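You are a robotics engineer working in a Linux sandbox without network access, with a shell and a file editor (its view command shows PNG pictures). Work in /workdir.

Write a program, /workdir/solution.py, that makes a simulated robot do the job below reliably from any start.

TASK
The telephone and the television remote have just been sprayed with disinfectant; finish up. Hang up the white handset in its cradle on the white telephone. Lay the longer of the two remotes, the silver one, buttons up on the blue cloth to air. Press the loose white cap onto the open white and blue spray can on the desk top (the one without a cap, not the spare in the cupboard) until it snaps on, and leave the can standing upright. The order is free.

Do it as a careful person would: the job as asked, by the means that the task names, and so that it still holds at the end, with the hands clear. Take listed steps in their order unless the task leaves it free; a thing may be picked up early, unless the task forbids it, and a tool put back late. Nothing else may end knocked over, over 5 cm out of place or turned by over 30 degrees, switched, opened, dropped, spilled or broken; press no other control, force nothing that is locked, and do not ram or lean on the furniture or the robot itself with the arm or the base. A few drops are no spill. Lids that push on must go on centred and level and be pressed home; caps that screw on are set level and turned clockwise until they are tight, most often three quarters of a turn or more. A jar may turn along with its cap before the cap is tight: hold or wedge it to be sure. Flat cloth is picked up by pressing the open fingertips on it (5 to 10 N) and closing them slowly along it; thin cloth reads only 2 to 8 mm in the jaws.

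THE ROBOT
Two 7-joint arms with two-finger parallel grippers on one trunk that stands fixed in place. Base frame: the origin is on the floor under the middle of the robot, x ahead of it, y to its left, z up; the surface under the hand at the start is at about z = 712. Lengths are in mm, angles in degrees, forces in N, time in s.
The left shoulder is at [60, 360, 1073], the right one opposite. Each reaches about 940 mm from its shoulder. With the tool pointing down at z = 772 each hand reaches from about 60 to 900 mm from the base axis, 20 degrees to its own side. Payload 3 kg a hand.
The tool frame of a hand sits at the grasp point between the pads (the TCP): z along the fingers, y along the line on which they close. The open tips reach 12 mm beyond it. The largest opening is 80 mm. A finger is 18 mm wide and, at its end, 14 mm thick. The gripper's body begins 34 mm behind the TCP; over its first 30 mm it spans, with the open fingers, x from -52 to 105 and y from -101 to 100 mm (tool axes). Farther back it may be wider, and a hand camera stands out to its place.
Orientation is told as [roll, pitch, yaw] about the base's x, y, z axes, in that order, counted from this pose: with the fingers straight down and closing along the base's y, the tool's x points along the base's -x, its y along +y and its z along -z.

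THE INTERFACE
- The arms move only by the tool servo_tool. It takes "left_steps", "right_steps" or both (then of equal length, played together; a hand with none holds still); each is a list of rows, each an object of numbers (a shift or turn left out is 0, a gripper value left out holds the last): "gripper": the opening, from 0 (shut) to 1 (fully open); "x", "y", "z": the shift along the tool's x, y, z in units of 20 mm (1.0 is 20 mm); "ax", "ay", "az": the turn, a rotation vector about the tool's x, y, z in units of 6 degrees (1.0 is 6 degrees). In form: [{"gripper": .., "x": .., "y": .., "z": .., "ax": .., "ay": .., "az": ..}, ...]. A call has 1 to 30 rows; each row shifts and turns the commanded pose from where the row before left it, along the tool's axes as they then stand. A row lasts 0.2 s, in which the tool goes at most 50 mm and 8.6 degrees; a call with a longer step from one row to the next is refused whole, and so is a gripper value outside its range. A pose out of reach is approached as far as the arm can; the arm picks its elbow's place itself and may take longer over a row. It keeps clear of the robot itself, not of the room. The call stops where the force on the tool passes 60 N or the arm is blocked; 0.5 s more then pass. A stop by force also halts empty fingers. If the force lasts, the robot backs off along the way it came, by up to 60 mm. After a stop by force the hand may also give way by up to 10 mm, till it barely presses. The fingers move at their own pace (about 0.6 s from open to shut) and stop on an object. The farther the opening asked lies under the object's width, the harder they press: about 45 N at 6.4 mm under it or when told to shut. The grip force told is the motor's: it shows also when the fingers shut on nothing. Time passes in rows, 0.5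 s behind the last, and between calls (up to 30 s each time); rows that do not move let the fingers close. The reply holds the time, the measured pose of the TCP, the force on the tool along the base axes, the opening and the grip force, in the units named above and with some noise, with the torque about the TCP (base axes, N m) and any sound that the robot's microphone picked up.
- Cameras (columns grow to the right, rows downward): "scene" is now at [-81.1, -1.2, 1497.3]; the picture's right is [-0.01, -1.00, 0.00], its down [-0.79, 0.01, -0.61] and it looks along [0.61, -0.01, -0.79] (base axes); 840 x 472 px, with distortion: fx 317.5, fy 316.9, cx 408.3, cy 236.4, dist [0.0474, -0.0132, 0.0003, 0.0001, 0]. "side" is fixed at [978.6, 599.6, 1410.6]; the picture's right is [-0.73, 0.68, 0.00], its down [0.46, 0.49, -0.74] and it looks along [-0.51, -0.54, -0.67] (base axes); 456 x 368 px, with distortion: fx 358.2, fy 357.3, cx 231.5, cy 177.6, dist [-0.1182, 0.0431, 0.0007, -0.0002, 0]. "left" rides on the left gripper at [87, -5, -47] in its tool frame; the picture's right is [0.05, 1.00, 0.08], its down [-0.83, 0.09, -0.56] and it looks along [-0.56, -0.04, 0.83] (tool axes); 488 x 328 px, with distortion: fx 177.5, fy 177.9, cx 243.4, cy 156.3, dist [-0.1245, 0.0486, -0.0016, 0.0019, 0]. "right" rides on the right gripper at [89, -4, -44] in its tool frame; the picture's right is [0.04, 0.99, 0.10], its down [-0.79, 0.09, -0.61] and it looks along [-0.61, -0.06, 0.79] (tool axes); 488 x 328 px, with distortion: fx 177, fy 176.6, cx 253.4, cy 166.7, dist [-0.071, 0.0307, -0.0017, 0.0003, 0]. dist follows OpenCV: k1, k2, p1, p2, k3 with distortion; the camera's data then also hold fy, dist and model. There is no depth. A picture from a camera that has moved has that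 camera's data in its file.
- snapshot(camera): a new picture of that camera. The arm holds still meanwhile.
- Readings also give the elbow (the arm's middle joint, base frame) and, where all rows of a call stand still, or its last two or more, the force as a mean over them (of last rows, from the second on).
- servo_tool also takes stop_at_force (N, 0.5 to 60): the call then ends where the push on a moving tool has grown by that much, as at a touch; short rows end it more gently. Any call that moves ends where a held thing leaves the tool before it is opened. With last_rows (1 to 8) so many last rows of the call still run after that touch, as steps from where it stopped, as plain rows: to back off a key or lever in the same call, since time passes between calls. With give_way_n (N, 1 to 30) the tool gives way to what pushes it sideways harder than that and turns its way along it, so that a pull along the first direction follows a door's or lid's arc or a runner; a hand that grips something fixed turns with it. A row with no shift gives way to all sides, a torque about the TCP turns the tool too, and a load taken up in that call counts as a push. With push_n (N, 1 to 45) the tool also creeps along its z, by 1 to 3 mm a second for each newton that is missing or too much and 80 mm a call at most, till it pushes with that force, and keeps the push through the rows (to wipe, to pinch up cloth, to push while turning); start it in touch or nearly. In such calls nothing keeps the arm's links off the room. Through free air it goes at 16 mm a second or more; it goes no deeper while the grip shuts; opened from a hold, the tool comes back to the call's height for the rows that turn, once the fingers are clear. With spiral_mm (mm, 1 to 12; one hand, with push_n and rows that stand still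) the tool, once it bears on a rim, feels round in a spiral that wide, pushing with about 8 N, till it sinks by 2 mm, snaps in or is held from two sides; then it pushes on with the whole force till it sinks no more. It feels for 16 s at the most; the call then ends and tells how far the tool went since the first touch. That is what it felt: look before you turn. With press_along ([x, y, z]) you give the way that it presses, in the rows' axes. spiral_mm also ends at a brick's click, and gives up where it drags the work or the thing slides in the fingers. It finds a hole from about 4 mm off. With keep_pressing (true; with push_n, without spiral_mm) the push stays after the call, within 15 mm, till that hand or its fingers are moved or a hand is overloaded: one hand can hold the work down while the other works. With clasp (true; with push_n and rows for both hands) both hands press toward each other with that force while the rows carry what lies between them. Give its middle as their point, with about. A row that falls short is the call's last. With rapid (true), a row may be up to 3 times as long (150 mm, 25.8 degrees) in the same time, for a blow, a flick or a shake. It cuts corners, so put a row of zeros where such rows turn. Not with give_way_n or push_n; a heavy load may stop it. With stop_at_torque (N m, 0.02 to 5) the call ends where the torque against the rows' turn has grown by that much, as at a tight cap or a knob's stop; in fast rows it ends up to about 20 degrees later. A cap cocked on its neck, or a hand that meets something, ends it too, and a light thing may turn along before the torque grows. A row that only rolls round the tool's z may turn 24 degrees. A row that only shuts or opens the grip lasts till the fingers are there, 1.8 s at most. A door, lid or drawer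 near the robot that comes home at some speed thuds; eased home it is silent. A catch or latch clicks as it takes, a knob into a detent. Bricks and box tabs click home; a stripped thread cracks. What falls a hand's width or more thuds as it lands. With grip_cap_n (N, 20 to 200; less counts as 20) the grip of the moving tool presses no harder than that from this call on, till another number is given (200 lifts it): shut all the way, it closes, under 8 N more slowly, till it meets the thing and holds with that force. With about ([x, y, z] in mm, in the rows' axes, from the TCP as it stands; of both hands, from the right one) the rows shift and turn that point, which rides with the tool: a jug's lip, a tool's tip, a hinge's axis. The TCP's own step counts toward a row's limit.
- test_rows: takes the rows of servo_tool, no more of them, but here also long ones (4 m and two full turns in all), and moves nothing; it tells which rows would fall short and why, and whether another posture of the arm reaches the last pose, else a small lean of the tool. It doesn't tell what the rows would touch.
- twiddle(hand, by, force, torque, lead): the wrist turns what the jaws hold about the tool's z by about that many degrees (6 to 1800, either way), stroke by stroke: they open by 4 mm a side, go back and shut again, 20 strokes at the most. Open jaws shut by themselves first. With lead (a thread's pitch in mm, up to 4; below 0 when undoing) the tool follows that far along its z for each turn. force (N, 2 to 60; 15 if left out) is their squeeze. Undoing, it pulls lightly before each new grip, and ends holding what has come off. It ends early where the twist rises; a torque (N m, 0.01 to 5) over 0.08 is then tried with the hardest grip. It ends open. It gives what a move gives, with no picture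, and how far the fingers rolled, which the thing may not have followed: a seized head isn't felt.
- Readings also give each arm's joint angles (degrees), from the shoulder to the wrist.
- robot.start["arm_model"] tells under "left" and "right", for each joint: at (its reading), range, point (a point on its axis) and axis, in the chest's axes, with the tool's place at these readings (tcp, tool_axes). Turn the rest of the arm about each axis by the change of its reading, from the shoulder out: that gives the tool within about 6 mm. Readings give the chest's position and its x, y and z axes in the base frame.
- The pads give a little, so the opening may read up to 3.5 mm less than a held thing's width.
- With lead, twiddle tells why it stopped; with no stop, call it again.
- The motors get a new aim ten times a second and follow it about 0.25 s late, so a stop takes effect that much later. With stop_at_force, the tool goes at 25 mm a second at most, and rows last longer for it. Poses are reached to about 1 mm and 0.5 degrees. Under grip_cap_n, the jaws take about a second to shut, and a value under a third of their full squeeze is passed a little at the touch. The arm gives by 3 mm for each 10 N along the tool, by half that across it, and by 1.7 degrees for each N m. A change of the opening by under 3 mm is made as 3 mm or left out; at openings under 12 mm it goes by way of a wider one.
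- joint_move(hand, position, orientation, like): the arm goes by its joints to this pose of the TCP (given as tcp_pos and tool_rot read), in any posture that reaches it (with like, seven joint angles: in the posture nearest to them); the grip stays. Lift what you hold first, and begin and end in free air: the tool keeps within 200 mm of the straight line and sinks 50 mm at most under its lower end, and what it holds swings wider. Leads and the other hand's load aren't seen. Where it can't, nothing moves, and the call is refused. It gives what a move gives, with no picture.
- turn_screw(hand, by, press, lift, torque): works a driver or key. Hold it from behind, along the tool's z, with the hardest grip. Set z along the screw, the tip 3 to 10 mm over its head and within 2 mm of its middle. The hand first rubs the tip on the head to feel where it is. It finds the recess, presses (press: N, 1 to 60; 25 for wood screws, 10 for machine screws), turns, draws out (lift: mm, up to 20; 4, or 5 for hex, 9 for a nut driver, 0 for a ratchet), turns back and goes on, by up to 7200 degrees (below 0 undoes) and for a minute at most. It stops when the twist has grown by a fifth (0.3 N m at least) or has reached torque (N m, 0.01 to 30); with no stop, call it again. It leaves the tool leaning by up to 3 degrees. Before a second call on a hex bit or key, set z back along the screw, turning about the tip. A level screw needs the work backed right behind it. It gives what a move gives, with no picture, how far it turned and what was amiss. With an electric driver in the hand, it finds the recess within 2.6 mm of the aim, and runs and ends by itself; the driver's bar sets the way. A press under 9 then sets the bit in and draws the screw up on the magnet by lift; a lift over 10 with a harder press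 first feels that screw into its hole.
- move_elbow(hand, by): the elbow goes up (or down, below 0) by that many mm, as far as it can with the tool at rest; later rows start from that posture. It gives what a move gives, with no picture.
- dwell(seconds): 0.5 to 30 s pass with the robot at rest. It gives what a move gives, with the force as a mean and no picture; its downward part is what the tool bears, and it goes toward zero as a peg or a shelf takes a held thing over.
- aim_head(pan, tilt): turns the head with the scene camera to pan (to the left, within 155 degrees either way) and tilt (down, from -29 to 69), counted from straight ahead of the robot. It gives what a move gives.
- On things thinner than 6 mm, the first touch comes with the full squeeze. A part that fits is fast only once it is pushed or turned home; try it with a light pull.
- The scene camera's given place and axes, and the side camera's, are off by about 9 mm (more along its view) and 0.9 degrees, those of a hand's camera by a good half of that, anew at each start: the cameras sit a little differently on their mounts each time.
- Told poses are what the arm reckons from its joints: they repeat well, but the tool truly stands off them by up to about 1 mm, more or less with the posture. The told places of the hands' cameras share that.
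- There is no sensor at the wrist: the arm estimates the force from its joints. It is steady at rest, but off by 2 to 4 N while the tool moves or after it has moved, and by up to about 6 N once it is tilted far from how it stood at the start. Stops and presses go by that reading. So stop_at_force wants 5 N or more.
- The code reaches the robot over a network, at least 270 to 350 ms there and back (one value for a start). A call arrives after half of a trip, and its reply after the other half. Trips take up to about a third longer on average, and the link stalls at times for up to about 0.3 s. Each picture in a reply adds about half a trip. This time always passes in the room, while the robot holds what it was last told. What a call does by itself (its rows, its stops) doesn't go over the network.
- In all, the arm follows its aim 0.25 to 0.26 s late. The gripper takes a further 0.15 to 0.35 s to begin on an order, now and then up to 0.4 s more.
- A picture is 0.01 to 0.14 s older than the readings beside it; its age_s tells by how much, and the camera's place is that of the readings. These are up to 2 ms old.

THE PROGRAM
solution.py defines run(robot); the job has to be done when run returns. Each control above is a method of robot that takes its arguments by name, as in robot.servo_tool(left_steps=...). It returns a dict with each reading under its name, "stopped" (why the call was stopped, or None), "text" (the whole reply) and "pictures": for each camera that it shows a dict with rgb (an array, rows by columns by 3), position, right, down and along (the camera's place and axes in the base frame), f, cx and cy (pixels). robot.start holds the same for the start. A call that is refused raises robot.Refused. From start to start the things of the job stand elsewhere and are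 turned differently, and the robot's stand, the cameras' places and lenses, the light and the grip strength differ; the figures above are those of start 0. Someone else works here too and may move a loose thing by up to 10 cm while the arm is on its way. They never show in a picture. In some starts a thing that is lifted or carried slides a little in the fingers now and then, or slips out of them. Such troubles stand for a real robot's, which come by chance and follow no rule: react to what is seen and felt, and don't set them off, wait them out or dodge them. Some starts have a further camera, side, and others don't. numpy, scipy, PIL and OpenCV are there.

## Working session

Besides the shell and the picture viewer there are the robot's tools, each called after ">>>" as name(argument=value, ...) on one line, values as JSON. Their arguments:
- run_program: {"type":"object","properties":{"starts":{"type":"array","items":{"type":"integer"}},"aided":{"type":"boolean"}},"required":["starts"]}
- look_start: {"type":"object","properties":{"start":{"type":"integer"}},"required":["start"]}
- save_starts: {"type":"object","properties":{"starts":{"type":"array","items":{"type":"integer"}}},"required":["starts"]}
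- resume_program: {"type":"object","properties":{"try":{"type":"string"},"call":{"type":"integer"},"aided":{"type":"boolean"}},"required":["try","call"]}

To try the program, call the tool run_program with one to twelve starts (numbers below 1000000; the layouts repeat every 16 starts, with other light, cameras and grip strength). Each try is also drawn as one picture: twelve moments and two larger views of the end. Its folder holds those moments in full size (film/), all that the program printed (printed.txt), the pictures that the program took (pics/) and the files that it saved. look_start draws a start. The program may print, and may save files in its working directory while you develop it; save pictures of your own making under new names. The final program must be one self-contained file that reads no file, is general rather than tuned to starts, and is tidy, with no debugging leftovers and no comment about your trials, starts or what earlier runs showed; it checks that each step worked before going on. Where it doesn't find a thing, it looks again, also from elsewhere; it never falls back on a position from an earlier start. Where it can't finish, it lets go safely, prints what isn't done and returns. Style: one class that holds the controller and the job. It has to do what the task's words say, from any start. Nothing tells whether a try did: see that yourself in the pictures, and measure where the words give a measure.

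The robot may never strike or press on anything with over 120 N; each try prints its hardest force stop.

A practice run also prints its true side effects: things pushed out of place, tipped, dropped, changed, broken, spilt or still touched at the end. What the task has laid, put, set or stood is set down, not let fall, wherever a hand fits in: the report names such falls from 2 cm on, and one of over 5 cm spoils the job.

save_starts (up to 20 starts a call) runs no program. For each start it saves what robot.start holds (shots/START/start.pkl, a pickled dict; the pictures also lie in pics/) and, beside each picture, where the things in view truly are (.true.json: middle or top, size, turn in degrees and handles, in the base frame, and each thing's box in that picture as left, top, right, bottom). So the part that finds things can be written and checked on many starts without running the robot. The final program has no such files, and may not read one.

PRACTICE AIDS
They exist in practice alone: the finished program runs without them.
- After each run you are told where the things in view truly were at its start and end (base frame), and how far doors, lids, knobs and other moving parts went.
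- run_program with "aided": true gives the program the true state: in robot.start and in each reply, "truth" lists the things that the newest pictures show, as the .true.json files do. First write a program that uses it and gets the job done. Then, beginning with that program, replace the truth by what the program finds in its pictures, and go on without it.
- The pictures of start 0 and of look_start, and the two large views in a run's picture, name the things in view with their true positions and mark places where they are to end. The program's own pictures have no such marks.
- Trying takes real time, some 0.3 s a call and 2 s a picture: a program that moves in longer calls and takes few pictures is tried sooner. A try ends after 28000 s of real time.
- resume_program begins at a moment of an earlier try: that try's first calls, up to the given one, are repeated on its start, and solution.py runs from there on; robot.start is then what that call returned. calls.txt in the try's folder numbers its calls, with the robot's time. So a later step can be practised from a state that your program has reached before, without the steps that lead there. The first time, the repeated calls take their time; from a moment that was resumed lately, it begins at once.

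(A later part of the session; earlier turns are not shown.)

```bash
cd /workdir && ls dev | head -100 && cp dev/p1.v33 dev/p1.py && wc -l dev/p[1-4].py && cat dev/p4.py
```

```text
__pycache__
c6.py
calib.py
collect.py
cordset.pkl
crop.py
data.py
domes.pkl
ed.py
final_a.py
h1.py
h2.py
h3.py
h4.py
h5.py
jj.py
lib.py
m0.png
m1.png
m2.png
m3.png
mk.sh
mkstate.py
mont.py
p1.bak
p1.py
p1.v33
p2.bak
p2.py
p2.v33
p3.bak
p3.py
p3.v24
p3.v32
p3.v33
p4.bak
p4.py
p4.v24
p4.v32
p4.v33
pm.py
pt.py
replay.py
rp.py
sf2.py
shapefit.py
slips.py
sol.py
sol_v020.py
state.pkl
strip.py
sum.sh
t1.py
t10.py
t11.py
t12.py
t13.py
t14.py
t15.py
t16.py
t17.py
t18.py
t19.py
t2.py
t20.py
t21.py
t22.py
t23.py
t24.py
t25.py
t26.py
t27.py
t28.py
t29.py
t3.py
t30.py
t31.py
t32.py
t33.py
t34.py
t35.py
t36.py
t37.py
t38.py
t39.py
t4.py
t40.py
t41.py
t42.py
t43.py
t44.py
t45.py
t46.py
t47.py
t48.py
t49.py
t5.py
t50.py
t51.py
t52.py
  395 dev/p1.py
  188 dev/p2.py
  273 dev/p3.py
  793 dev/p4.py
 1649 total


# ---------------------------------------------------------------- the job

STEPS = {"handset": "hanging up the handset", "cap": "capping the spray can",
         "remote": "laying the remote on the cloth"}
BASE_OF = {"handset": "phone", "cap": "can", "remote": "cloth"}
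SEATS = {"phone": CRADLE, "can": CAP_SEAT, "cloth": CLOTH_TOP}
PARKED = {hand: tool_pose([330, 600 * side, 1150], 0) for hand, side in SIDE.items()}
REST_POSTURE = [-20, -38, -15, 140, -10, 76, -32]
SURVEY = [(-80, 260, 0, 10), (90, 220, -90, 25), (70, 20, -175, 35), (-120, 20, -60, 0)]  # x, y, yaw, pitch
HOME = {"handset": Record(sound="click", forces=(10, 15)), "cap": Record(sound="snap", forces=(14, 20, 26, 32, 38, 45))}
RUN_UPS = [(-150, 60, 0), (-150, 0, 0), (-80, 0, 0)]
TRIES = 12


def debug(*words):  # DEBUG
    with open("debug.txt", "a") as file:  # DEBUG
        print(*words, file=file)  # DEBUG


class DeskJob:
    """The controller and the job. A step that goes wrong raises RuntimeError and is tried anew."""

    def __init__(self, robot):
        self.robot = robot
        self.now = robot.start
        self.mounts = {}
        self.desk, self.scale = 750.0, 1.06
        self.middle = np.array([650.0, 0.0, self.desk])
        self.things = {}
        self.clutter = self.spread = np.zeros((0, 3))
        self.load, self.tried = None, []
        self.fallen, self.gone_home = set(), set()

    def run(self):
        undone = list(STEPS)
        if self.keep_trying(self.get_bearings, 2):
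            undone = [kind for kind in STEPS if not self.keep_trying(partial(self.work_on, kind), TRIES)]
        self.withdraw()
        print("Not done: " + "; ".join(STEPS[kind] for kind in undone) if undone else "All done.")

    def keep_trying(self, step, tries):
        """Repeat a step till it reports success. It is told whether the try before went wrong."""
        troubled = False
        for _ in range(tries):
            try:
                if step(troubled):
                    return True
                troubled = False
            except (RuntimeError, self.robot.Refused) as trouble:
                print(f"Trouble: {trouble}")
                debug("TROUBLE", self.now["t"], trouble)
                self.withdraw()
                troubled = True
        return False

    # ------------------------------------------------------------ moving

    def call(self, control, **arguments):
        self.now = getattr(self.robot, control)(**arguments)
        self.gone_home |= {kind for kind, home in HOME.items() if home.sound in str(self.now.get("heard"))}
        if self.now.get("heard"):  # DEBUG
            debug("heard", self.now["t"], self.now["heard"])
        if self.load and ("left the tool" in str(self.now["stopped"]) or self.opening(self.load.hand) < 10):
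            kind = self.give_up_load().held.kind
            self.things[kind] = changed(at_height(self.things[kind], self.desk), sure=False)
            if not (kind == "cap" and kind in self.gone_home):
                self.fallen.add(kind)
            raise RuntimeError(f"the {kind} slipped out of the fingers")

    def opening(self, hand):
        return self.now[f"{hand}_gripper_width"]

    def pose(self, hand):
        return tool_pose(self.now[f"{hand}_tcp_pos"], *self.now[f"{hand}_tool_rot"][::-1])

    def travel_height(self):
        return self.desk + BOUNDS["can"][1, 2] * self.scale + 75

    def steer(self, hand, goal, step=45.0, touch=None):
        start = self.pose(hand)
        swing = np.linalg.norm(angles_of(hand, goal) - angles_of(hand, start))
        count = max(np.linalg.norm(goal.pos - start.pos) / step, swing / 7.5)
        shares = np.linspace(0, 1, int(count * (1 if touch else 1.5)) + 2)
        poses = between(hand, start, goal, shares if touch else shares ** 2 * (3 - 2 * shares))
        rows = rows_through([start, *(drawn_in(hand, pose, FULL_STRETCH + 1) for pose in poses[1:])])
        for first in range(0, len(rows), 30):
            self.call("servo_tool", **{f"{hand}_steps": rows[first:first + 30]},
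                      **({"stop_at_force": touch} if touch else {}))
            if self.now["stopped"]:
                if touch and "as much as was asked" in self.now["stopped"]:
                    return True
                raise RuntimeError(self.now["stopped"])
        self.call("dwell", seconds=0.5)
        return False

    def move(self, hand, goal, step=45.0, touch=None):
        """Go to a pose in rows of at most step mm. With touch, stop at that force and return True."""
        for _ in range(2):
            if self.steer(hand, goal, step, touch):
                return True
            miss = relative(drawn_in(hand, goal, FULL_STRETCH + 1), self.pose(hand))
            if np.linalg.norm(miss.pos) < 4:
                break
            debug("missed", hand, self.now["t"], miss.pos.round(1), turn_of(miss.axes).round(1), goal.pos.round())
        if np.linalg.norm(miss.pos) > 12 or np.linalg.norm(turn_of(miss.axes)) > 5:
            raise RuntimeError(f"the {hand} hand did not get where it was sent")
        return False

    def ease_to(self, hand, goal):
        """Go to a pose among the things, where nothing should be touched on the way."""
        if self.move(hand, goal, step=10, touch=10):
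            raise RuntimeError(f"the {hand} hand met something on its way")

    def rise(self, hand):
        if self.pose(hand).pos[2] < self.travel_height() - 10:
            self.move(hand, at_height(self.pose(hand), self.travel_height()), step=30)

    def travel(self, hand, goal):
        """Take the empty hand over the things to a high pose, with the other hand out of the way."""
        self.park(OTHER[hand])
        self.rise(hand)
        self.move(hand, drawn_in(hand, goal))

    def park(self, hand):
        """Take a hand out of the way, and unwind the arm if its joints have wandered off."""
        if np.linalg.norm(self.pose(hand).pos - PARKED[hand].pos) > 20:
            self.rise(hand)
            self.steer(hand, PARKED[hand])
            if np.abs(np.subtract(self.now[f"{hand}_joint angles"], REST_POSTURE)).max() > 20:
                self.call("joint_move", hand=hand, position=PARKED[hand].pos.tolist(), orientation=[0, 0, 0],
                          like=REST_POSTURE)
            self.set_opening(hand, FULL_OPENING)

    def park_both(self):
        for hand in SIDE:
            self.park(hand)

    def set_opening(self, hand, opening):
        if abs(opening - self.opening(hand)) > 1:
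            self.call("servo_tool", **{f"{hand}_steps": [{"gripper": opening / FULL_OPENING}]})

    def press(self, hand, force, rows=({"z": 0.0},) * 3):
        """Push straight down with this force, through the rows."""
        down = self.pose(hand).axes.T @ -UP
        self.call("servo_tool", **{f"{hand}_steps": list(rows)}, push_n=force, press_along=down.tolist())

    def can_follow(self, hand, waypoints):
        poses = [self.pose(hand)]
        for waypoint in waypoints:
            legs = between(hand, poses[-1], waypoint, np.linspace(0.2, 1, 5))
            poses += [drawn_in(hand, pose, FULL_STRETCH + 1) for pose in legs]
        return "fall short" not in self.robot.test_rows(**{f"{hand}_steps": rows_through(poses)})["text"]

    def withdraw(self):
        """Put back whatever is still held, and park both hands."""
        for action in (self.put_back, self.leave_here, *(partial(self.park, hand) for hand in [*SIDE] * 2)):
            try:
                action()
            except (RuntimeError, self.robot.Refused) as trouble:
                print(f"Trouble while withdrawing: {trouble}")

    # ------------------------------------------------------------ looking

    def look(self, camera):
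        """A new view, with the robot's own parts masked. The fingers don't hide what they hold."""
        view = make_view(camera, self.robot.snapshot(camera=camera)["pictures"][camera])
        remount(view, self.mounts.get(camera, np.zeros(6)))
        for hand in SIDE:
            pose = self.pose(hand)
            fingers = [] if self.load else finger_boxes(self.opening(hand))
            for box in fingers + ([PALM] if hand == camera else HAND_BOXES):
                blank(view, pose.pos + box_points(box, 1.5 if self.mounts else 6) @ pose.axes.T)
            if hand != camera:
                arm = arm_at(hand, pose)
                joints = [arm.flange, arm.wrist, self.now[f"{hand}_elbow"], SHOULDER[hand]]
                for ends in zip(joints, joints[1:]):
                    blank(view, np.vstack([box_points((end, end), 65) for end in ends]))
        return view

    def head_view(self, point):
        self.call("aim_head", pan=heading(point), tilt=47.0)
        self.call("dwell", seconds=0.5)
        return self.look("scene")

    def hand_view(self, hand, point, swing=0.0):
        """A view of a point from above, with the camera swung round it by this angle."""
        yaw = heading(point - SHOULDER[hand]) - SIDE[hand] * swing
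        above = tool_pose(point - 30 * turn(UP * yaw)[:, 0], yaw, 15)
        self.travel(hand, drawn_in(hand, at_height(above, self.travel_height() + 15), EASY_STRETCH + 20))
        return self.look(hand)

    def views_of(self, point):
        """Views of a point from three sides by the nearer hand, and one from the head."""
        hand = min(SIDE, key=lambda hand: max(level_distance(point, SHOULDER[hand]), 800)
                   + 0.1 * level_distance(point, self.pose(hand).pos))
        views = [self.hand_view(hand, point, swing) for swing in (110, 30, -60)]
        return views + [self.head_view(point)]

    def end_view(self, cap):
        """A close, slanted view of one end of a cap that lies on its side."""
        obstacles, choices = self.obstacles(cap.kind), []
        for hand, swing, back, height in product(SIDE, (0, -30, 30), (60, 0), (70, 130, 200, 270)):
            yaw = heading(cap.axes[:, 2]) + swing
            pose = tool_pose(centre_of(cap) + turn(UP * yaw) @ [-back, 0, height], yaw)
            cost = strain(hand, pose, FULL_OPENING, obstacles) + (abs(swing) + height - back) / 20
            choices.append(Record(hand=hand, pose=drawn_in(hand, pose), cost=min(cost, 1000 - height)))
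        best = min(choices, key=lambda choice: choice.cost)
        self.travel(best.hand, at_height(best.pose, self.travel_height()))
        self.ease_to(best.hand, best.pose)
        return self.look(best.hand)

    def survey_views(self):
        self.park_both()
        views = [self.head_view(self.middle)]
        centre = np.array([340 + 0.4 * self.middle[0], 0.7 * self.middle[1], self.travel_height() + 15])
        for (hand, side), (x, y, yaw, pitch) in product(SIDE.items(), SURVEY):
            self.travel(hand, tool_pose(centre + [x, side * y, 0], side * yaw, pitch))
            views.append(self.look(hand))
        return views

    def whole_desk(self, step=4.0):
        return grid(self.middle, (400, 640), step, self.desk)

    def spot_cloth(self):
        """Find the cloth from the head and from a hand; the two sight lines give its height."""
        sights = []
        for aside in (0, 300, -300):
            head = self.head_view(self.middle + [0, aside, 0])
            cloth = find_cloth([head], self.whole_desk(), self.scale)
            if cloth:
                hand = self.hand_view("left", cloth.pos + [60, 100 + aside / 4, 0], 70)
                again = find_cloth([hand], grid(cloth.pos, (300, 300), 4, self.desk), self.scale)
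                if again:
                    sights = [(head.pos, cloth.pos), (hand.pos, again.pos)]
                    break
                self.park("left")
        if not sights:
            raise RuntimeError("the blue cloth is not to be seen")
        across = [np.eye(3) - np.outer(unit(end - eye), unit(end - eye)) for eye, end in sights]
        return np.linalg.solve(sum(across), sum(matrix @ eye for matrix, (eye, _) in zip(across, sights)))

    def get_bearings(self, _troubled):
        """Measure the cameras' mounts, the desk's height and the workplace's scale; find the things."""
        self.park_both()
        cloth = self.spot_cloth()
        self.middle, self.desk = cloth + [200, -150, 0], float(np.clip(cloth[2], 620, 870))
        views = self.survey_views()
        pairs = match_patches(views, self.whole_desk(1.5) + UP * 12)
        if len(pairs) < 60:
            raise RuntimeError("the cameras' pictures don't match up")
        self.mounts = solve_mounts(views, pairs)
        self.desk = lowest_level(views, pairs, self.desk)
        sized = [self.find(kind, views, self.whole_desk(), growth=0.05) for kind in ("handset", "phone", "cap")]
        if not any(sized):
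            raise RuntimeError("none of the white things is to be seen")
        self.scale = float(np.median([thing.scale for thing in sized if thing]))
        kinds = [*STEPS, *BASE_OF.values()]
        self.take_stock(views, kinds)
        self.spread = np.vstack([cloth, *(surface_of(self.things[kind]) for kind in kinds if self.things[kind])])
        debug("bearings", round(self.desk, 1), round(self.scale, 3), {k: t.pos.round().tolist() for k, t in self.things.items() if t and "can" in k})
        return True

    def take_stock(self, views, kinds):
        """Find these things anywhere on the desk, along with what stands and lies in the way."""
        desk = self.whole_desk()
        self.things["green can"] = next(iter(candidates(views, "green can", desk, self.scale)), None)
        for kind in kinds:
            self.things[kind] = self.find(kind, views, desk)
        known = [thing for thing in self.things.values() if thing and thing.kind != "black can"]
        front = min(thing.pos[0] for thing in known) + 40
        for number, can in enumerate(candidates(views, "black can", desk[desk[:, 0, 0] > front], self.scale, 3)):
            apart = all(gap_between(thing, box_of(thing), can.pos[None]) > 60 for thing in known)
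            self.things[f"black can {number}"] = can if apart else None
        bare = [without(view, *filter(None, self.things.values())) for view in views]
        low = desk + UP * 10
        self.clutter = low[::2, ::2][binary_opening(light_map(bare, low, 0.25) > 0.3, iterations=4)[::2, ::2]]
< truncated lines 385-621 >
...se [kind]))
        return self.is_done(kind)

    def in_place(self, kind):
        """Whether a thing is where it belongs. One that fell there is still to be set down properly."""
        thing, base = self.things[kind], levelled(self.things[BASE_OF[kind]])
        off = thing.pos - placed(base, SEATS[base.kind])
        debug("in place?", self.now["t"], kind, off.round(1), round(lean_of(thing), 1), self.gone_home, getattr(thing, "buttons_up", None))
        return (np.hypot(*off[:2]) < (35 if kind == "remote" else 6) and abs(off[2]) < 5 and lean_of(thing) < 5
                and kind not in self.fallen)

    def is_done(self, kind):
        return self.in_place(kind) and (kind in self.gone_home if kind in HOME else self.things[kind].buttons_up)

    def approach(self, kind, grasp):
        """Bring the hand to just over a grasp, checking on the way that the thing is still there."""
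        hand = grasp.hand
        self.travel(hand, at_height(carried(levelled(self.things[kind]), grasp), self.travel_height()))
        self.set_opening(hand, grasp.opening)
        for height in (90, 35, 22):
            seen, view = self.things[kind], self.look(hand)
            if fit_outline([view], seen, freedoms(1), (2,)).seen > 30:
                seen = self.follow(seen, [view], 0.35)
            if not seen:
                raise RuntimeError(f"the {kind} is no longer where it was")
            self.things[kind] = seen
            self.ease_to(hand, raised(carried(levelled(seen), grasp), height))

    def drag(self, hand, pose, force):
        """Go level to a pose while pressing down."""
        start = self.pose(hand)
        poses = between(hand, start, at_height(pose, start.pos[2]), np.linspace(0, 1, 31))
        self.press(hand, force, rows_through(poses))

    def slide(self, kind, way):
        """Draw a thing over the desk, in the grip or under the fingertips, so that its cord can't get under it."""
        hand = way.grasp.hand
        if way.grasp.width:
            self.take(kind, way.grasp)
            self.drag(hand, self.tool_for(way.goal), 6)
            debug("dragged", (carried(self.pose(hand), self.load.held).pos - way.goal.pos).round(1), self.now[f"{hand}_force"])
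            self.let_go()
            return
        self.approach(kind, way.grasp)
        start, end = (raised(carried(levelled(pose), way.grasp), -12) for pose in (self.things[kind], way.goal))
        if self.move(hand, start, step=3, touch=5):
            self.drag(hand, end, 9)
        else:
            self.ease_to(hand, end)
        debug("pressed along", (self.pose(hand).pos - end.pos).round(1), self.now[f"{hand}_force"])
        self.things[kind] = way.goal
        self.stand_clear(hand)

    def press_on_top(self, kind, grasp):
        """Press a thing home with the shut fingertips."""
        hand, pose = grasp.hand, carried(levelled(self.things[kind]), grasp)
        self.travel(hand, at_height(pose, self.travel_height()))
        self.set_opening(hand, 0)
        if self.move(hand, pose, step=3, touch=5):
            self.press_home(hand, kind)
        self.stand_clear(hand)

    def stand_clear(self, hand):
        self.move(hand, raised(self.pose(hand), 40), step=10)
        self.rise(hand)
        self.set_opening(hand, FULL_OPENING)

    def take(self, kind, grasp):
        self.approach(kind, grasp)
        self.gone_home.discard(kind)
        hand, thing = grasp.hand, levelled(self.things[kind])
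        self.ease_to(hand, carried(thing, grasp))
        self.set_opening(hand, 0)
        self.load = Record(hand=hand, opening=grasp.opening, held=held_by(grasp, thing),
                           origin=changed(thing, base=None, manner="set"))
        debug("take", kind, self.opening(hand), round(grasp.width, 1), self.now[f"{hand}_finger_force"], relative(carried(thing, grasp), self.pose(hand)).pos.round(1))
        if abs(self.opening(hand) - grasp.width) > 6:
            self.let_go()
            raise RuntimeError(f"the fingers did not close properly on the {kind}")

    def hand_over(self, meeting):
        """Hold the handset out and have the other hand take it; whichever hand ends up empty backs off."""
        giver, grasp = self.load.hand, meeting.taker
        self.move(giver, raised(self.pose(giver), 30), step=8)
        self.rise(giver)
        self.move(giver, self.tool_for(meeting), step=25)
        self.set_opening(grasp.hand, grasp.opening)
        self.move(grasp.hand, backed_off(carried(meeting, grasp)))
        try:
            self.check_load()
            thing = self.things[meeting.kind] = carried(self.pose(giver), self.load.held)
            self.ease_to(grasp.hand, carried(thing, grasp))
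            self.set_opening(grasp.hand, 0)
            debug("handed", self.now["t"], self.opening(grasp.hand), round(grasp.width, 1), self.now[f"{grasp.hand}_force"])
            if abs(self.opening(grasp.hand) - grasp.width) > 6:
                raise RuntimeError(f"the {grasp.hand} hand did not get hold of the {thing.kind}")
            self.load = Record(hand=grasp.hand, opening=grasp.opening, held=held_by(grasp, thing), origin=None)
        finally:
            empty = OTHER[self.load.hand] if self.load else grasp.hand
            self.set_opening(empty, 60)
            self.move(empty, backed_off(self.pose(empty)), step=10)
            self.park(empty)

    def give_up_load(self):
        """Note where the held thing is as it leaves the hand."""
        load, self.load = self.load, None
        self.things[load.held.kind] = carried(self.pose(load.hand), load.held)
        return load

    def let_go(self):
        if self.load:
            load = self.give_up_load()
            self.set_opening(load.hand, load.opening)
            self.stand_clear(load.hand)

    def put_back(self):
        if self.load and self.load.origin:
            self.put(self.load.origin)

    def leave_here(self):
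        """Lower whatever is held till it rests on something, and let go."""
        if self.load:
            try:
                self.move(self.load.hand, at_height(self.pose(self.load.hand), self.desk), step=5, touch=6)
            finally:
                self.let_go()

    def tool_for(self, goal):
        """The tool pose that brings the held thing to this pose."""
        return carried(goal, relative(self.load.held, Record(pos=np.zeros(3), axes=np.eye(3))))

    def check_load(self):
        """Measure how the held thing now sits in the fingers; returns the view, with it masked."""
        view, tool, held = self.look(self.load.hand), self.pose(self.load.hand), self.load.held
        x, y, z = tool.axes.T
        still = np.zeros(3)
        moves = [np.r_[shift, spin, 0] for shift, spin in
                 ((4 * x, still), (0.8 * y, still), (4 * z, still), (still, 3 * y), (still, 0.7 * z))]
        fits = []
        for pitch, along, out in product((0, -7, 7, -14, 14, -22, 22), (0, -7, 7), (0, 6)):
            guess = carried(tool, carried(Record(pos=np.array([along, 0, out]), axes=turn([0, pitch, 0])), held))
            fit = relative(tool, fit_outline([view], guess, moves, (5, 4, 3, 2, 2)))
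            slid = relative(held, fit)
            fits.append(changed(fit, merit=fit.support - 0.005 * np.linalg.norm([*slid.pos, *turn_of(slid.axes)])))
            if fit.support > 0.93:
                break
        best = max(fits, key=lambda fit: fit.merit)
        debug("load", self.now["t"], (best.pos - held.pos).round(1), turn_of(best.axes @ held.axes.T).round(1), round(best.support, 2), round(fits[0].support, 2))
        if best.support > 0.4:
            self.load.held = best
        return without(view, carried(tool, self.load.held))

    def check_base(self, goal, view):
        """Make sure that the phone or can is still under the held thing; returns the goal anew."""
        hand, before = self.load.hand, self.things[goal.base]
        mark, support = (changed(before, kind="dome"), 0.45) if goal.base == "can" else (before, 0.35)
        base = self.follow(mark, [view], support)
        if not base:
            over = self.pose(hand)
            self.move(hand, changed(over, pos=over.pos - (over.axes @ [70, 0, 130]) * [1, 1, 0] + 20 * UP), step=25)
            base = self.follow(mark, [self.check_load()], support)
            self.move(hand, over, step=25)
        if not base:
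            raise RuntimeError(f"the {goal.base} is no longer where it was")
        self.things[goal.base] = changed(base, kind=goal.base)
        return carried(levelled(base), relative(levelled(before), goal))

    def carry_over(self, goal, clearance, cord_pull):
        """Lift the held thing as little as will clear everything, and carry it over its goal.

        The handset comes in low from behind, so that its cord trails it instead of lying under it.
        """
        hand, held = self.load.hand, self.load.held
        start, end = self.pose(hand), self.tool_for(raised(goal, clearance))
        is_clear = partial(way_is_clear, hand, held=held, opening=self.load.opening,
                           obstacles=self.obstacles(held.kind), margin=22)
        z = max(start.pos[2] + 45, end.pos[2], self.desk + (150 if held.kind == "handset" else 0))
        while z < self.travel_height() and not is_clear(at_height(start, z), at_height(end, z)):
            z += 15
        self.move(hand, raised(start, 30), step=8)
        self.move(hand, at_height(start, z), step=20)
        self.move(hand, at_height(end, z), step=25)
        debug("carry", self.now["t"], round(z - self.desk), self.now[f"{hand}_force"])
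        for offset in RUN_UPS if goal.base == "phone" else ():
            behind = changed(goal, pos=placed(goal, offset))
            low = self.tool_for(raised(behind, clearance))
            span = level_distance(placed(behind, CORD_PLUG), placed(self.things["phone"], CORD_SOCKET))
            high = at_height(low, max(z, self.desk + np.sqrt(max((cord_pull * self.scale) ** 2 - span ** 2, 0))))
            if is_clear(self.pose(hand), high) and is_clear(high, low) and is_clear(low, end):
                self.move(hand, high, step=25)
                debug("run-up", offset, round(high.pos[2] - self.desk), self.now[f"{hand}_force"])
                self.check_load()
                self.move(hand, self.tool_for(raised(behind, clearance + 30)), step=20)
                self.ease_to(hand, self.tool_for(raised(behind, clearance)))
                break
        self.check_load()
        self.ease_to(hand, self.tool_for(raised(goal, clearance)))

    def set_down(self, goal, cord_pull=0.0):
        """Carry the held thing to a goal and lower it by touch; tells whether it got all the way down."""
        hand, kind = self.load.hand, self.load.held.kind
        rim = self.scale * (BOUNDS["can"][1, 2] - CAP_SEAT[2] if goal.base == "can" else 8)
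        self.carry_over(goal, rim + 35, cord_pull)
        view = self.check_load()
        if goal.base in ("phone", "can"):
            goal = self.check_base(goal, view)
        self.gone_home.discard(kind)
        if self.move(hand, self.tool_for(raised(goal, rim + 12)), step=5, touch=8):
            debug("met early", self.now["t"], (carried(self.pose(hand), self.load.held).pos - goal.pos).round(1))
            return False
        self.check_load()
        self.ease_to(hand, self.tool_for(raised(goal, rim + 12)))
        touched = self.move(hand, self.tool_for(raised(goal, -8)), step=2.5, touch=5)
        debug("touch", self.now["t"], kind, touched, (carried(self.pose(hand), self.load.held).pos - goal.pos).round(1), self.now[f"{hand}_force"])
        if not touched or self.height_over(goal) > 12:
            return False
        self.press(hand, 7)
        debug("put", self.now["t"], kind, (carried(self.pose(hand), self.load.held).pos - goal.pos).round(1), self.now[f"{hand}_force"])
        return self.height_over(goal) < 4

    def height_over(self, goal):
        return carried(self.pose(self.load.hand), self.load.held).pos[2] - goal.pos[2]

    def slip_off(self, goal):
        """Draw the held thing off whatever it has come down on, to the bare desk beside its goal."""
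        hand, obstacles, taken = self.load.hand, self.obstacles(goal.kind), self.taken_ground(goal.kind)
        for x, y in ((40, 0), (80, 0), (40, 50), (40, -50), (-40, 0)):
            spot = changed(goal, pos=goal.pos + turn(UP * heading(goal.axes[:, 0])) @ [x, y, 0])
            if (self.height_over(goal) < 20 and gap_between(spot, box_of(spot), taken) > 8
                    and strain(hand, self.tool_for(spot), self.load.opening, obstacles) < np.inf):
                self.drag(hand, self.tool_for(spot), 6)
                self.check_load()
                debug("slip off", x, y, round(self.height_over(goal), 1))
                if self.height_over(goal) < 4:
                    return True
        return False

    def put(self, goal):
        """Set the held thing down at a goal, press it home and let go. On the desk, a spot nearby will do."""
        hand, kind = self.load.hand, self.load.held.kind
        if goal.base:
            is_down = any(self.set_down(goal, cord_pull) for cord_pull in (270, 305, 340))
        else:
            is_down = self.set_down(goal) or self.slip_off(goal)
        if not is_down:
            raise RuntimeError(f"the {kind} does not come down on the {goal.base or 'desk'}")
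        self.fallen.discard(kind)
        if kind in HOME and goal.base:
            self.press_home(hand, kind)
        self.let_go()

    def press_home(self, hand, kind):
        """Press harder and harder till the thing is heard to go home, then ease off."""
        for force in HOME[kind].forces:
            if kind not in self.gone_home:
                self.press(hand, force)
                debug("press", force, self.pose(hand).pos, self.now[f"{hand}_force"])
        if kind not in self.gone_home:
            self.steer(hand, raised(self.pose(hand), -6), step=1, touch=7)
            debug("press more", self.pose(hand).pos, self.now[f"{hand}_force"])
        self.press(hand, 4)
        debug("eased", self.pose(hand).pos, self.now[f"{hand}_force"])


class Recorder:  # DEBUG
    def __init__(self, robot):  # DEBUG
        self.robot, self.start, self.Refused = robot, robot.start, robot.Refused  # DEBUG
        self.note("start", {}, robot.start)  # DEBUG
    def note(self, name, arguments, reply):  # DEBUG
        import pickle  # DEBUG
        pictures = {c: {k: v for k, v in p.items() if k != "rgb"} for c, p in (reply.get("pictures") or {}).items()}  # DEBUG
        with open("replies.pkl", "ab") as file:  # DEBUG
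            pickle.dump((name, arguments, {**reply, "pictures": pictures}), file)  # DEBUG
        return reply  # DEBUG
    def __getattr__(self, name):  # DEBUG
        return lambda **arguments: self.note(name, arguments, getattr(self.robot, name)(**arguments))  # DEBUG
def run(robot):
    robot = Recorder(robot)  # DEBUG
    DeskJob(robot).run()
```

```bash
cd /workdir && sed -n 258,505p dev/p4.py
```

```text
        self.scale = float(np.median([thing.scale for thing in sized if thing]))
        kinds = [*STEPS, *BASE_OF.values()]
        self.take_stock(views, kinds)
        self.spread = np.vstack([cloth, *(surface_of(self.things[kind]) for kind in kinds if self.things[kind])])
        debug("bearings", round(self.desk, 1), round(self.scale, 3), {k: t.pos.round().tolist() for k, t in self.things.items() if t and "can" in k})
        return True

    def take_stock(self, views, kinds):
        """Find these things anywhere on the desk, along with what stands and lies in the way."""
        desk = self.whole_desk()
        self.things["green can"] = next(iter(candidates(views, "green can", desk, self.scale)), None)
        for kind in kinds:
            self.things[kind] = self.find(kind, views, desk)
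        known = [thing for thing in self.things.values() if thing and thing.kind != "black can"]
        front = min(thing.pos[0] for thing in known) + 40
        for number, can in enumerate(candidates(views, "black can", desk[desk[:, 0, 0] > front], self.scale, 3)):
            apart = all(gap_between(thing, box_of(thing), can.pos[None]) > 60 for thing in known)
            self.things[f"black can {number}"] = can if apart else None
        bare = [without(view, *filter(None, self.things.values())) for view in views]
        low = desk + UP * 10
        self.clutter = low[::2, ::2][binary_opening(light_map(bare, low, 0.25) > 0.3, iterations=4)[::2, ::2]]

    def find(self, kind, views, area, growth=0.0):
        """Search an area of the desk for a thing; None if it isn't there."""
        if kind == "cloth":
            return find_cloth(views, area, self.scale)
        guesses = self.guesses(kind, views, area)
        fits = [fit_outline(views, guess, freedoms(shift=10, rise=0.7, yaw=5, growth=growth)) for guess in guesses]
        if fits and kind in ATTITUDES and not growth:
            fits += fit_tumbled(views, [guesses[np.argmax([merit_of(fit) for fit in fits])]])
            for height in (0, 16, 34):
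                if max(fits, key=merit_of).support < 0.65:
                    fits += fit_tumbled(views, self.guesses(kind, views, area + UP * height))
        best = max(fits, key=merit_of, default=None)
        debug("find", kind, [(f.pos.round(1).tolist(), round(lean_of(f)), round(f.support, 2), round(float(f.likeness), 2)) for f in sorted(fits, key=merit_of)[:-4:-1]])
        if best is None or best.support < (0.33 if kind == "can" else 0.47):
            return None
        return fit_outline(views, right_way_round(views, best), freedoms(3, 0.7, 0, 2, growth), (3, 2))

    def guesses(self, kind, views, area):
        """Where a thing may be; round parts of the other things don't count."""
        return [guess for guess in candidates(views, kind, area, self.scale) if kind not in ROUND or all(
            gap_between(other, box_of(other), at_height(guess, other.pos[2] + 10).pos[None])
            for other in self.others(kind))]

    def follow(self, thing, views, support=0.45):
        """A thing's pose anew, if the views show it about where it was; else None."""
        if thing.kind == "cloth":
            return find_cloth(views, grid(thing.pos, (260, 260), 4, self.desk), self.scale)
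        spatial = len(views) > 1
        fit = fit_outline(views, thing, freedoms(2, 1.5 * spatial, 0.7 * spatial, 1.5), (4, 3, 2, 2))
        if fit.support < 0.7:
            loose = fit_outline(views, thing, freedoms(6, 6 * spatial, 6 * spatial, 3), (12, 8, 8, 5, 5, 3, 2, 2))
            fit = loose if loose.support > fit.support + 0.1 else fit
        debug("follow", self.now["t"], thing.kind, fit.pos.round(1), (fit.pos - thing.pos).round(1), round(heading(fit.axes[:, 0]), 1), "lean", round(lean_of(fit), 1), round(fit.support, 2), fit.seen)
        return fit if fit.support > support and fit.seen > 20 else None

    def seek_near(self, last, views):
        """A thing's pose anew, where it was or nearby; None if the views don't show it."""
        followed = self.follow(last, views)
        if followed and (last.kind not in STEPS or followed.support > 0.7):
            return followed
        found = self.find(last.kind, views, grid(last.pos, (230, 230), 4, self.desk))
        return found if not followed or found and found.support > followed.support + 0.12 else followed

    def locate(self, *kinds):
        """Look afresh at these things; search nearby, then the whole desk, for any that has gone."""
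        views, aim = [], None
        for kind in kinds:
            last, found = self.things.get(kind), None
            if last:
                if aim is None or level_distance(aim, last.pos) > 120:
                    views, aim = self.views_of(last.pos), last.pos
                found = self.seek_near(last, views)
            self.things[kind] = found
            if not found:
                views, aim = self.survey_views(), None
                self.take_stock(views, [kind])
            if not self.things[kind]:
                raise RuntimeError(f"the {kind} is not to be seen")
            self.things[kind] = self.examine(self.things[kind], views)
            views = [without(view, self.things[kind]) for view in views]

    def examine(self, thing, views):
        """A thing, with what its outline leaves open settled: which way round and which way up it is."""
        if thing.kind == "remote":
            return changed(thing, sure=True, buttons_up=shows_buttons(views, thing))
        if thing.kind == "cap" and 45 < lean_of(thing) < 135:
            ends = [self.end_view(way) for way in (thing, turned_round(thing))]
            thing = self.follow(thing, ends + views) or thing
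            debug("ends", [[round(hollowness(view, way), 2) for view in ends + views] for way in (thing, turned_round(thing))])
            return right_way_round(ends + views, thing)
        return thing if thing.sure else right_way_round(views, thing)

    # ------------------------------------------------------------ planning

    def others(self, kind):
        return [thing for thing in self.things.values() if thing and thing.kind not in (kind, "cloth")]

    def obstacles(self, kind):
        return Record(desk=self.desk, things=[surface_of(thing) for thing in self.others(kind)])

    def goals_of(self, thing):
        """The poses in which a thing may end, each with a cost."""
        cord = self.inspect_cloth() if thing.kind == "remote" else None
        base = levelled(self.things[BASE_OF[thing.kind]])
        seat = changed(thing, pos=placed(base, SEATS[base.kind]), axes=base.axes, cost=0, base=base.kind, manner="set")
        if thing.kind == "handset":
            return [seat]
        if thing.kind == "cap":
            return [changed(seat, axes=turn(UP * yaw)) for yaw in range(0, 360, 20)]
        goals = []
        for x, y, yaw in product((0, -14, 14), (0, -14, 14), range(0, 360, 15)):
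            goal = changed(seat, pos=seat.pos + [x, y, 0], axes=base.axes @ turn(UP * yaw))
            crowding = max(20 - gap_between(goal, box_of(goal), cord), 0)
            goal.cost = (x * x + y * y) / 60 + (wrap(yaw - 45, 90) / 30) ** 2 + (crowding / 3) ** 2
            goals.append(goal)
        return sorted(goals, key=lambda goal: goal.cost)

    def inspect_cloth(self):
        """Look where the cloth lies by now; returns points of the cord, if that lies on or near it."""
        view = without(self.head_view(self.things["cloth"].pos), self.things["remote"])
        cloth = self.follow(self.things["cloth"], [view])
        if not cloth:
            raise RuntimeError("the cloth is no longer where it was")
        self.things["cloth"] = cloth
        around = grid(cloth.pos + [80, 0, 0], (160, 200), 4, self.desk + 10)
        return around[(light_map([view], around) > 0.45) & (blue_map([view], around) < 0.15)]

    def taken_ground(self, kind):
        """Points of everything on the desk but this thing and its cord."""
        thing, cloth = self.things[kind], self.things["cloth"]
        apart = np.linalg.norm(self.clutter - placed(thing, CORD_PLUG), axis=1) > (90 if kind == "handset" else 0)
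        return np.vstack([*self.obstacles(kind).things, self.clutter[apart], *([surface_of(cloth)] if cloth else [])])

    def free_poses(self, thing, attitudes, step):
        """Poses of a thing on the bare desk, within the rectangle that the things of the job span."""
        points = grid(thing.pos, (450, 450), step, self.desk).reshape(-1, 3)
        low, high = self.spread.min(0) + [90, 0, -50], self.spread.max(0) + [0, 50, 0]
        points = points[((points > low) & (points < high)).all(1)]
        taken = self.taken_ground(thing.kind)
        models = [resting(thing, axes, np.zeros(3)) for axes in attitudes]
        poses = (changed(model, pos=model.pos + point) for point, model in product(points, models))
        return [pose for pose in poses if gap_between(pose, box_of(pose), taken) > 0.4 * step]

    def stops_for(self, thing, goal):
        """Poses in which a thing may be left on its way to a goal, each with a cost. A slanting cap lies down."""
        yaws = heading(thing.axes[:, 0]) + np.arange(0, 360, 20)
        pitches = (0, 108, -108) if thing.kind == "cap" else (0,)
        attitudes = [turn(UP * yaw) @ turn([0, pitch, 0]) for yaw, pitch in product(yaws, pitches)]
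        stops = []
        for pose in self.free_poses(thing, attitudes, 75 if thing.kind == "cap" else 30):
            cost = 22 + (level_distance(pose.pos, thing.pos) + level_distance(pose.pos, goal.pos)) / 60
            if thing.kind == "handset":
                cost += self.cord_cost(thing, pose) + (turn_of(relative(goal, pose).axes)[2] / 60) ** 2
            stops.append(changed(pose, base=None, manner="set", cost=cost))
        return [stop for stop in stops if stop.cost < np.inf]

    def cord_cost(self, handset, stop):
        """A cost for the cord being squeezed by the handset at a stop; infinite if it's short or sweeps a can."""
        phone = self.things["phone"]
        socket = placed(phone, CORD_SOCKET)
        before, after = (np.linspace(socket, placed(pose, CORD_PLUG), 15) for pose in (handset, stop))
        if level_distance(socket, after[-1]) > max(level_distance(socket, before[-1]), 310 * self.scale):
            return np.inf
        cans = np.reshape([thing.pos for thing in self.things.values() if thing and thing.kind in CAN_FRONT], (-1, 3))
        gaps = [cdist(cord, cans).min(initial=500) for cord in np.linspace(before, after, 6)]
        if min(gaps) < min(gaps[0] - 5, 55):
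            return np.inf
        cups = placed(stop, [(-67, 0, 0), (67, 0, 0)])
        room = gap_between(phone, box_of(phone), placed(stop, [1.3 * CORD_PLUG]))
        return ((max(60 - cdist(cups, np.vstack([before[:11], after[:11]])).min(), 0) / 15) ** 2
                + (max(35 - room, 0) / 8) ** 2)

    def doubt(self, pose, opening):
        """A cost for fingers that would come down on clutter, and for a grasp like one tried before."""
        cost = sum(2 * max(6 - gap_between(pose, [box], self.clutter), 0) for box in finger_boxes(opening))
        for off in (relative(earlier, pose) for earlier in self.tried):
            cost += 10 * np.exp(-off.pos @ off.pos / 400) * (1 + (np.linalg.norm(turn_of(off.axes)) < 15))
        return cost

    def grasps_now(self, thing, grasps, obstacles):
        rated = [changed(grasp, cost=grasp.cost + self.doubt(carried(thing, grasp), grasp.opening))
                 for grasp in workable(thing, grasps, obstacles)]
        return sorted(rated, key=lambda grasp: grasp.cost)

    def ways_of(self, thing, grasps, obstacles):
        """Ways to move a thing to its goal or, where that is awkward, to a better place; cheapest first."""
        goals = self.goals_of(thing)
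        ways = transfers(thing, grasps, goals, obstacles)
        if ways and ways[0].cost < 30:
            return ways
        stops = self.stops_for(thing, goals[0])
        if thing.kind == "handset":
            root = placed(self.things["phone"], np.linspace(CORD_SOCKET, CORD_SOCKET - [100, 0, 0], 5))
            meeting = np.array([np.clip(root[-1, 0], 500, 620), 110, self.travel_height() - 20])
            ways += handovers(thing, grasps, meeting, goals, obstacles)
            if lean_of(thing) < 10 and thing.pos[2] < self.desk + 12:
                taken = np.vstack([self.taken_ground(thing.kind), root])
                slides = [changed(stop, manner="slid") for stop in stops if slides_freely(thing, stop, taken)]
                short = [stop for stop in slides
                         if level_distance(stop.pos, thing.pos) < 220 and stop.axes[:, 0] @ thing.axes[:, 0] > 0.4]
                for side in (1, -1):
                    presses = varied(self.grasps_now(thing, presses_on(thing, side), obstacles))
                    ahead = [stop for stop in short if side * relative(thing, stop).pos[1] < 0]
                    ways += relays(thing, presses, ahead, goals, obstacles)
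                stops = slides + [changed(stop, cost=stop.cost + 20) for stop in stops]
        ways += relays(thing, grasps if thing.kind in ROUND else varied(grasps), stops, goals, obstacles)
        return sorted(ways, key=lambda way: way.cost)

    def can_go(self, thing, way, obstacles):
        """Whether the arms can follow a way to move a thing, and a hand that takes it over can go on."""
        grasp, goal = way.grasp, way.goal
        start, end = carried(thing, grasp), carried(goal, grasp)
        high = [at_height(pose, self.travel_height()) for pose in (start, end)]
        lead_in = [backed_off(start) if start.pos[2] > self.desk + 150 else high[0], start]
        if goal.manner == "slid":
            return (way_is_clear(grasp.hand, start, end, held_by(grasp, thing), grasp.opening, obstacles, 2)
                    and self.can_follow(grasp.hand, [*lead_in, end, high[1]]))
        if goal.manner == "handed":
            return (self.can_follow(grasp.hand, [*lead_in, high[0], end, backed_off(end)])
                    and any(self.can_go(goal, onward, obstacles)
                            for onward in self.ways_of(goal, [goal.taker], obstacles)[:8]))
        return self.can_follow(grasp.hand, [*lead_in, *high, end])

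    def plan(self, kind, held_grasp=None):
        """The cheapest way to move a thing, from where it lies or from the grasp by which it is held."""
        thing, obstacles = levelled(self.things[kind]), self.obstacles(kind)
        grasps = [held_grasp] if held_grasp else self.grasps_now(thing, grasps_of(thing), obstacles)
        for way in self.ways_of(thing, grasps, obstacles)[:60]:
            debug("plan", kind, "-", way.grasp.hand, way.goal.manner, "cost", round(way.cost), "at", way.grasp.pos.round(), way.grasp.width and round(way.grasp.width), *(angles_of(way.grasp.hand, carried(pose, way.grasp)).round() for pose in (thing, way.goal)), "to", way.goal.pos.round(), round(heading(way.goal.axes[:, 0])), round(lean_of(way.goal)), getattr(way.goal, "base", None), *(round(arm_at(way.grasp.hand, carried(pose, way.grasp)).stretch) for pose in (thing, way.goal)))
            if self.can_go(thing, way, obstacles):
                self.tried.append(carried(thing, way.grasp))
                return way
        raise RuntimeError(f"neither hand has a free way to move the {kind}")

    # ------------------------------------------------------------ handling

    def work_on(self, kind, troubled):
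        """Make one move toward a step's end, look at the outcome, and tell whether the step is done."""
        base = BASE_OF[kind]
        if troubled or not (self.things[kind] and self.things[base] and self.things[kind].sure):
            self.locate(kind, base)
            if self.is_done(kind):
                return True
        self.park_both()
        way = self.plan(kind)
        if kind in HOME and self.in_place(kind):
```

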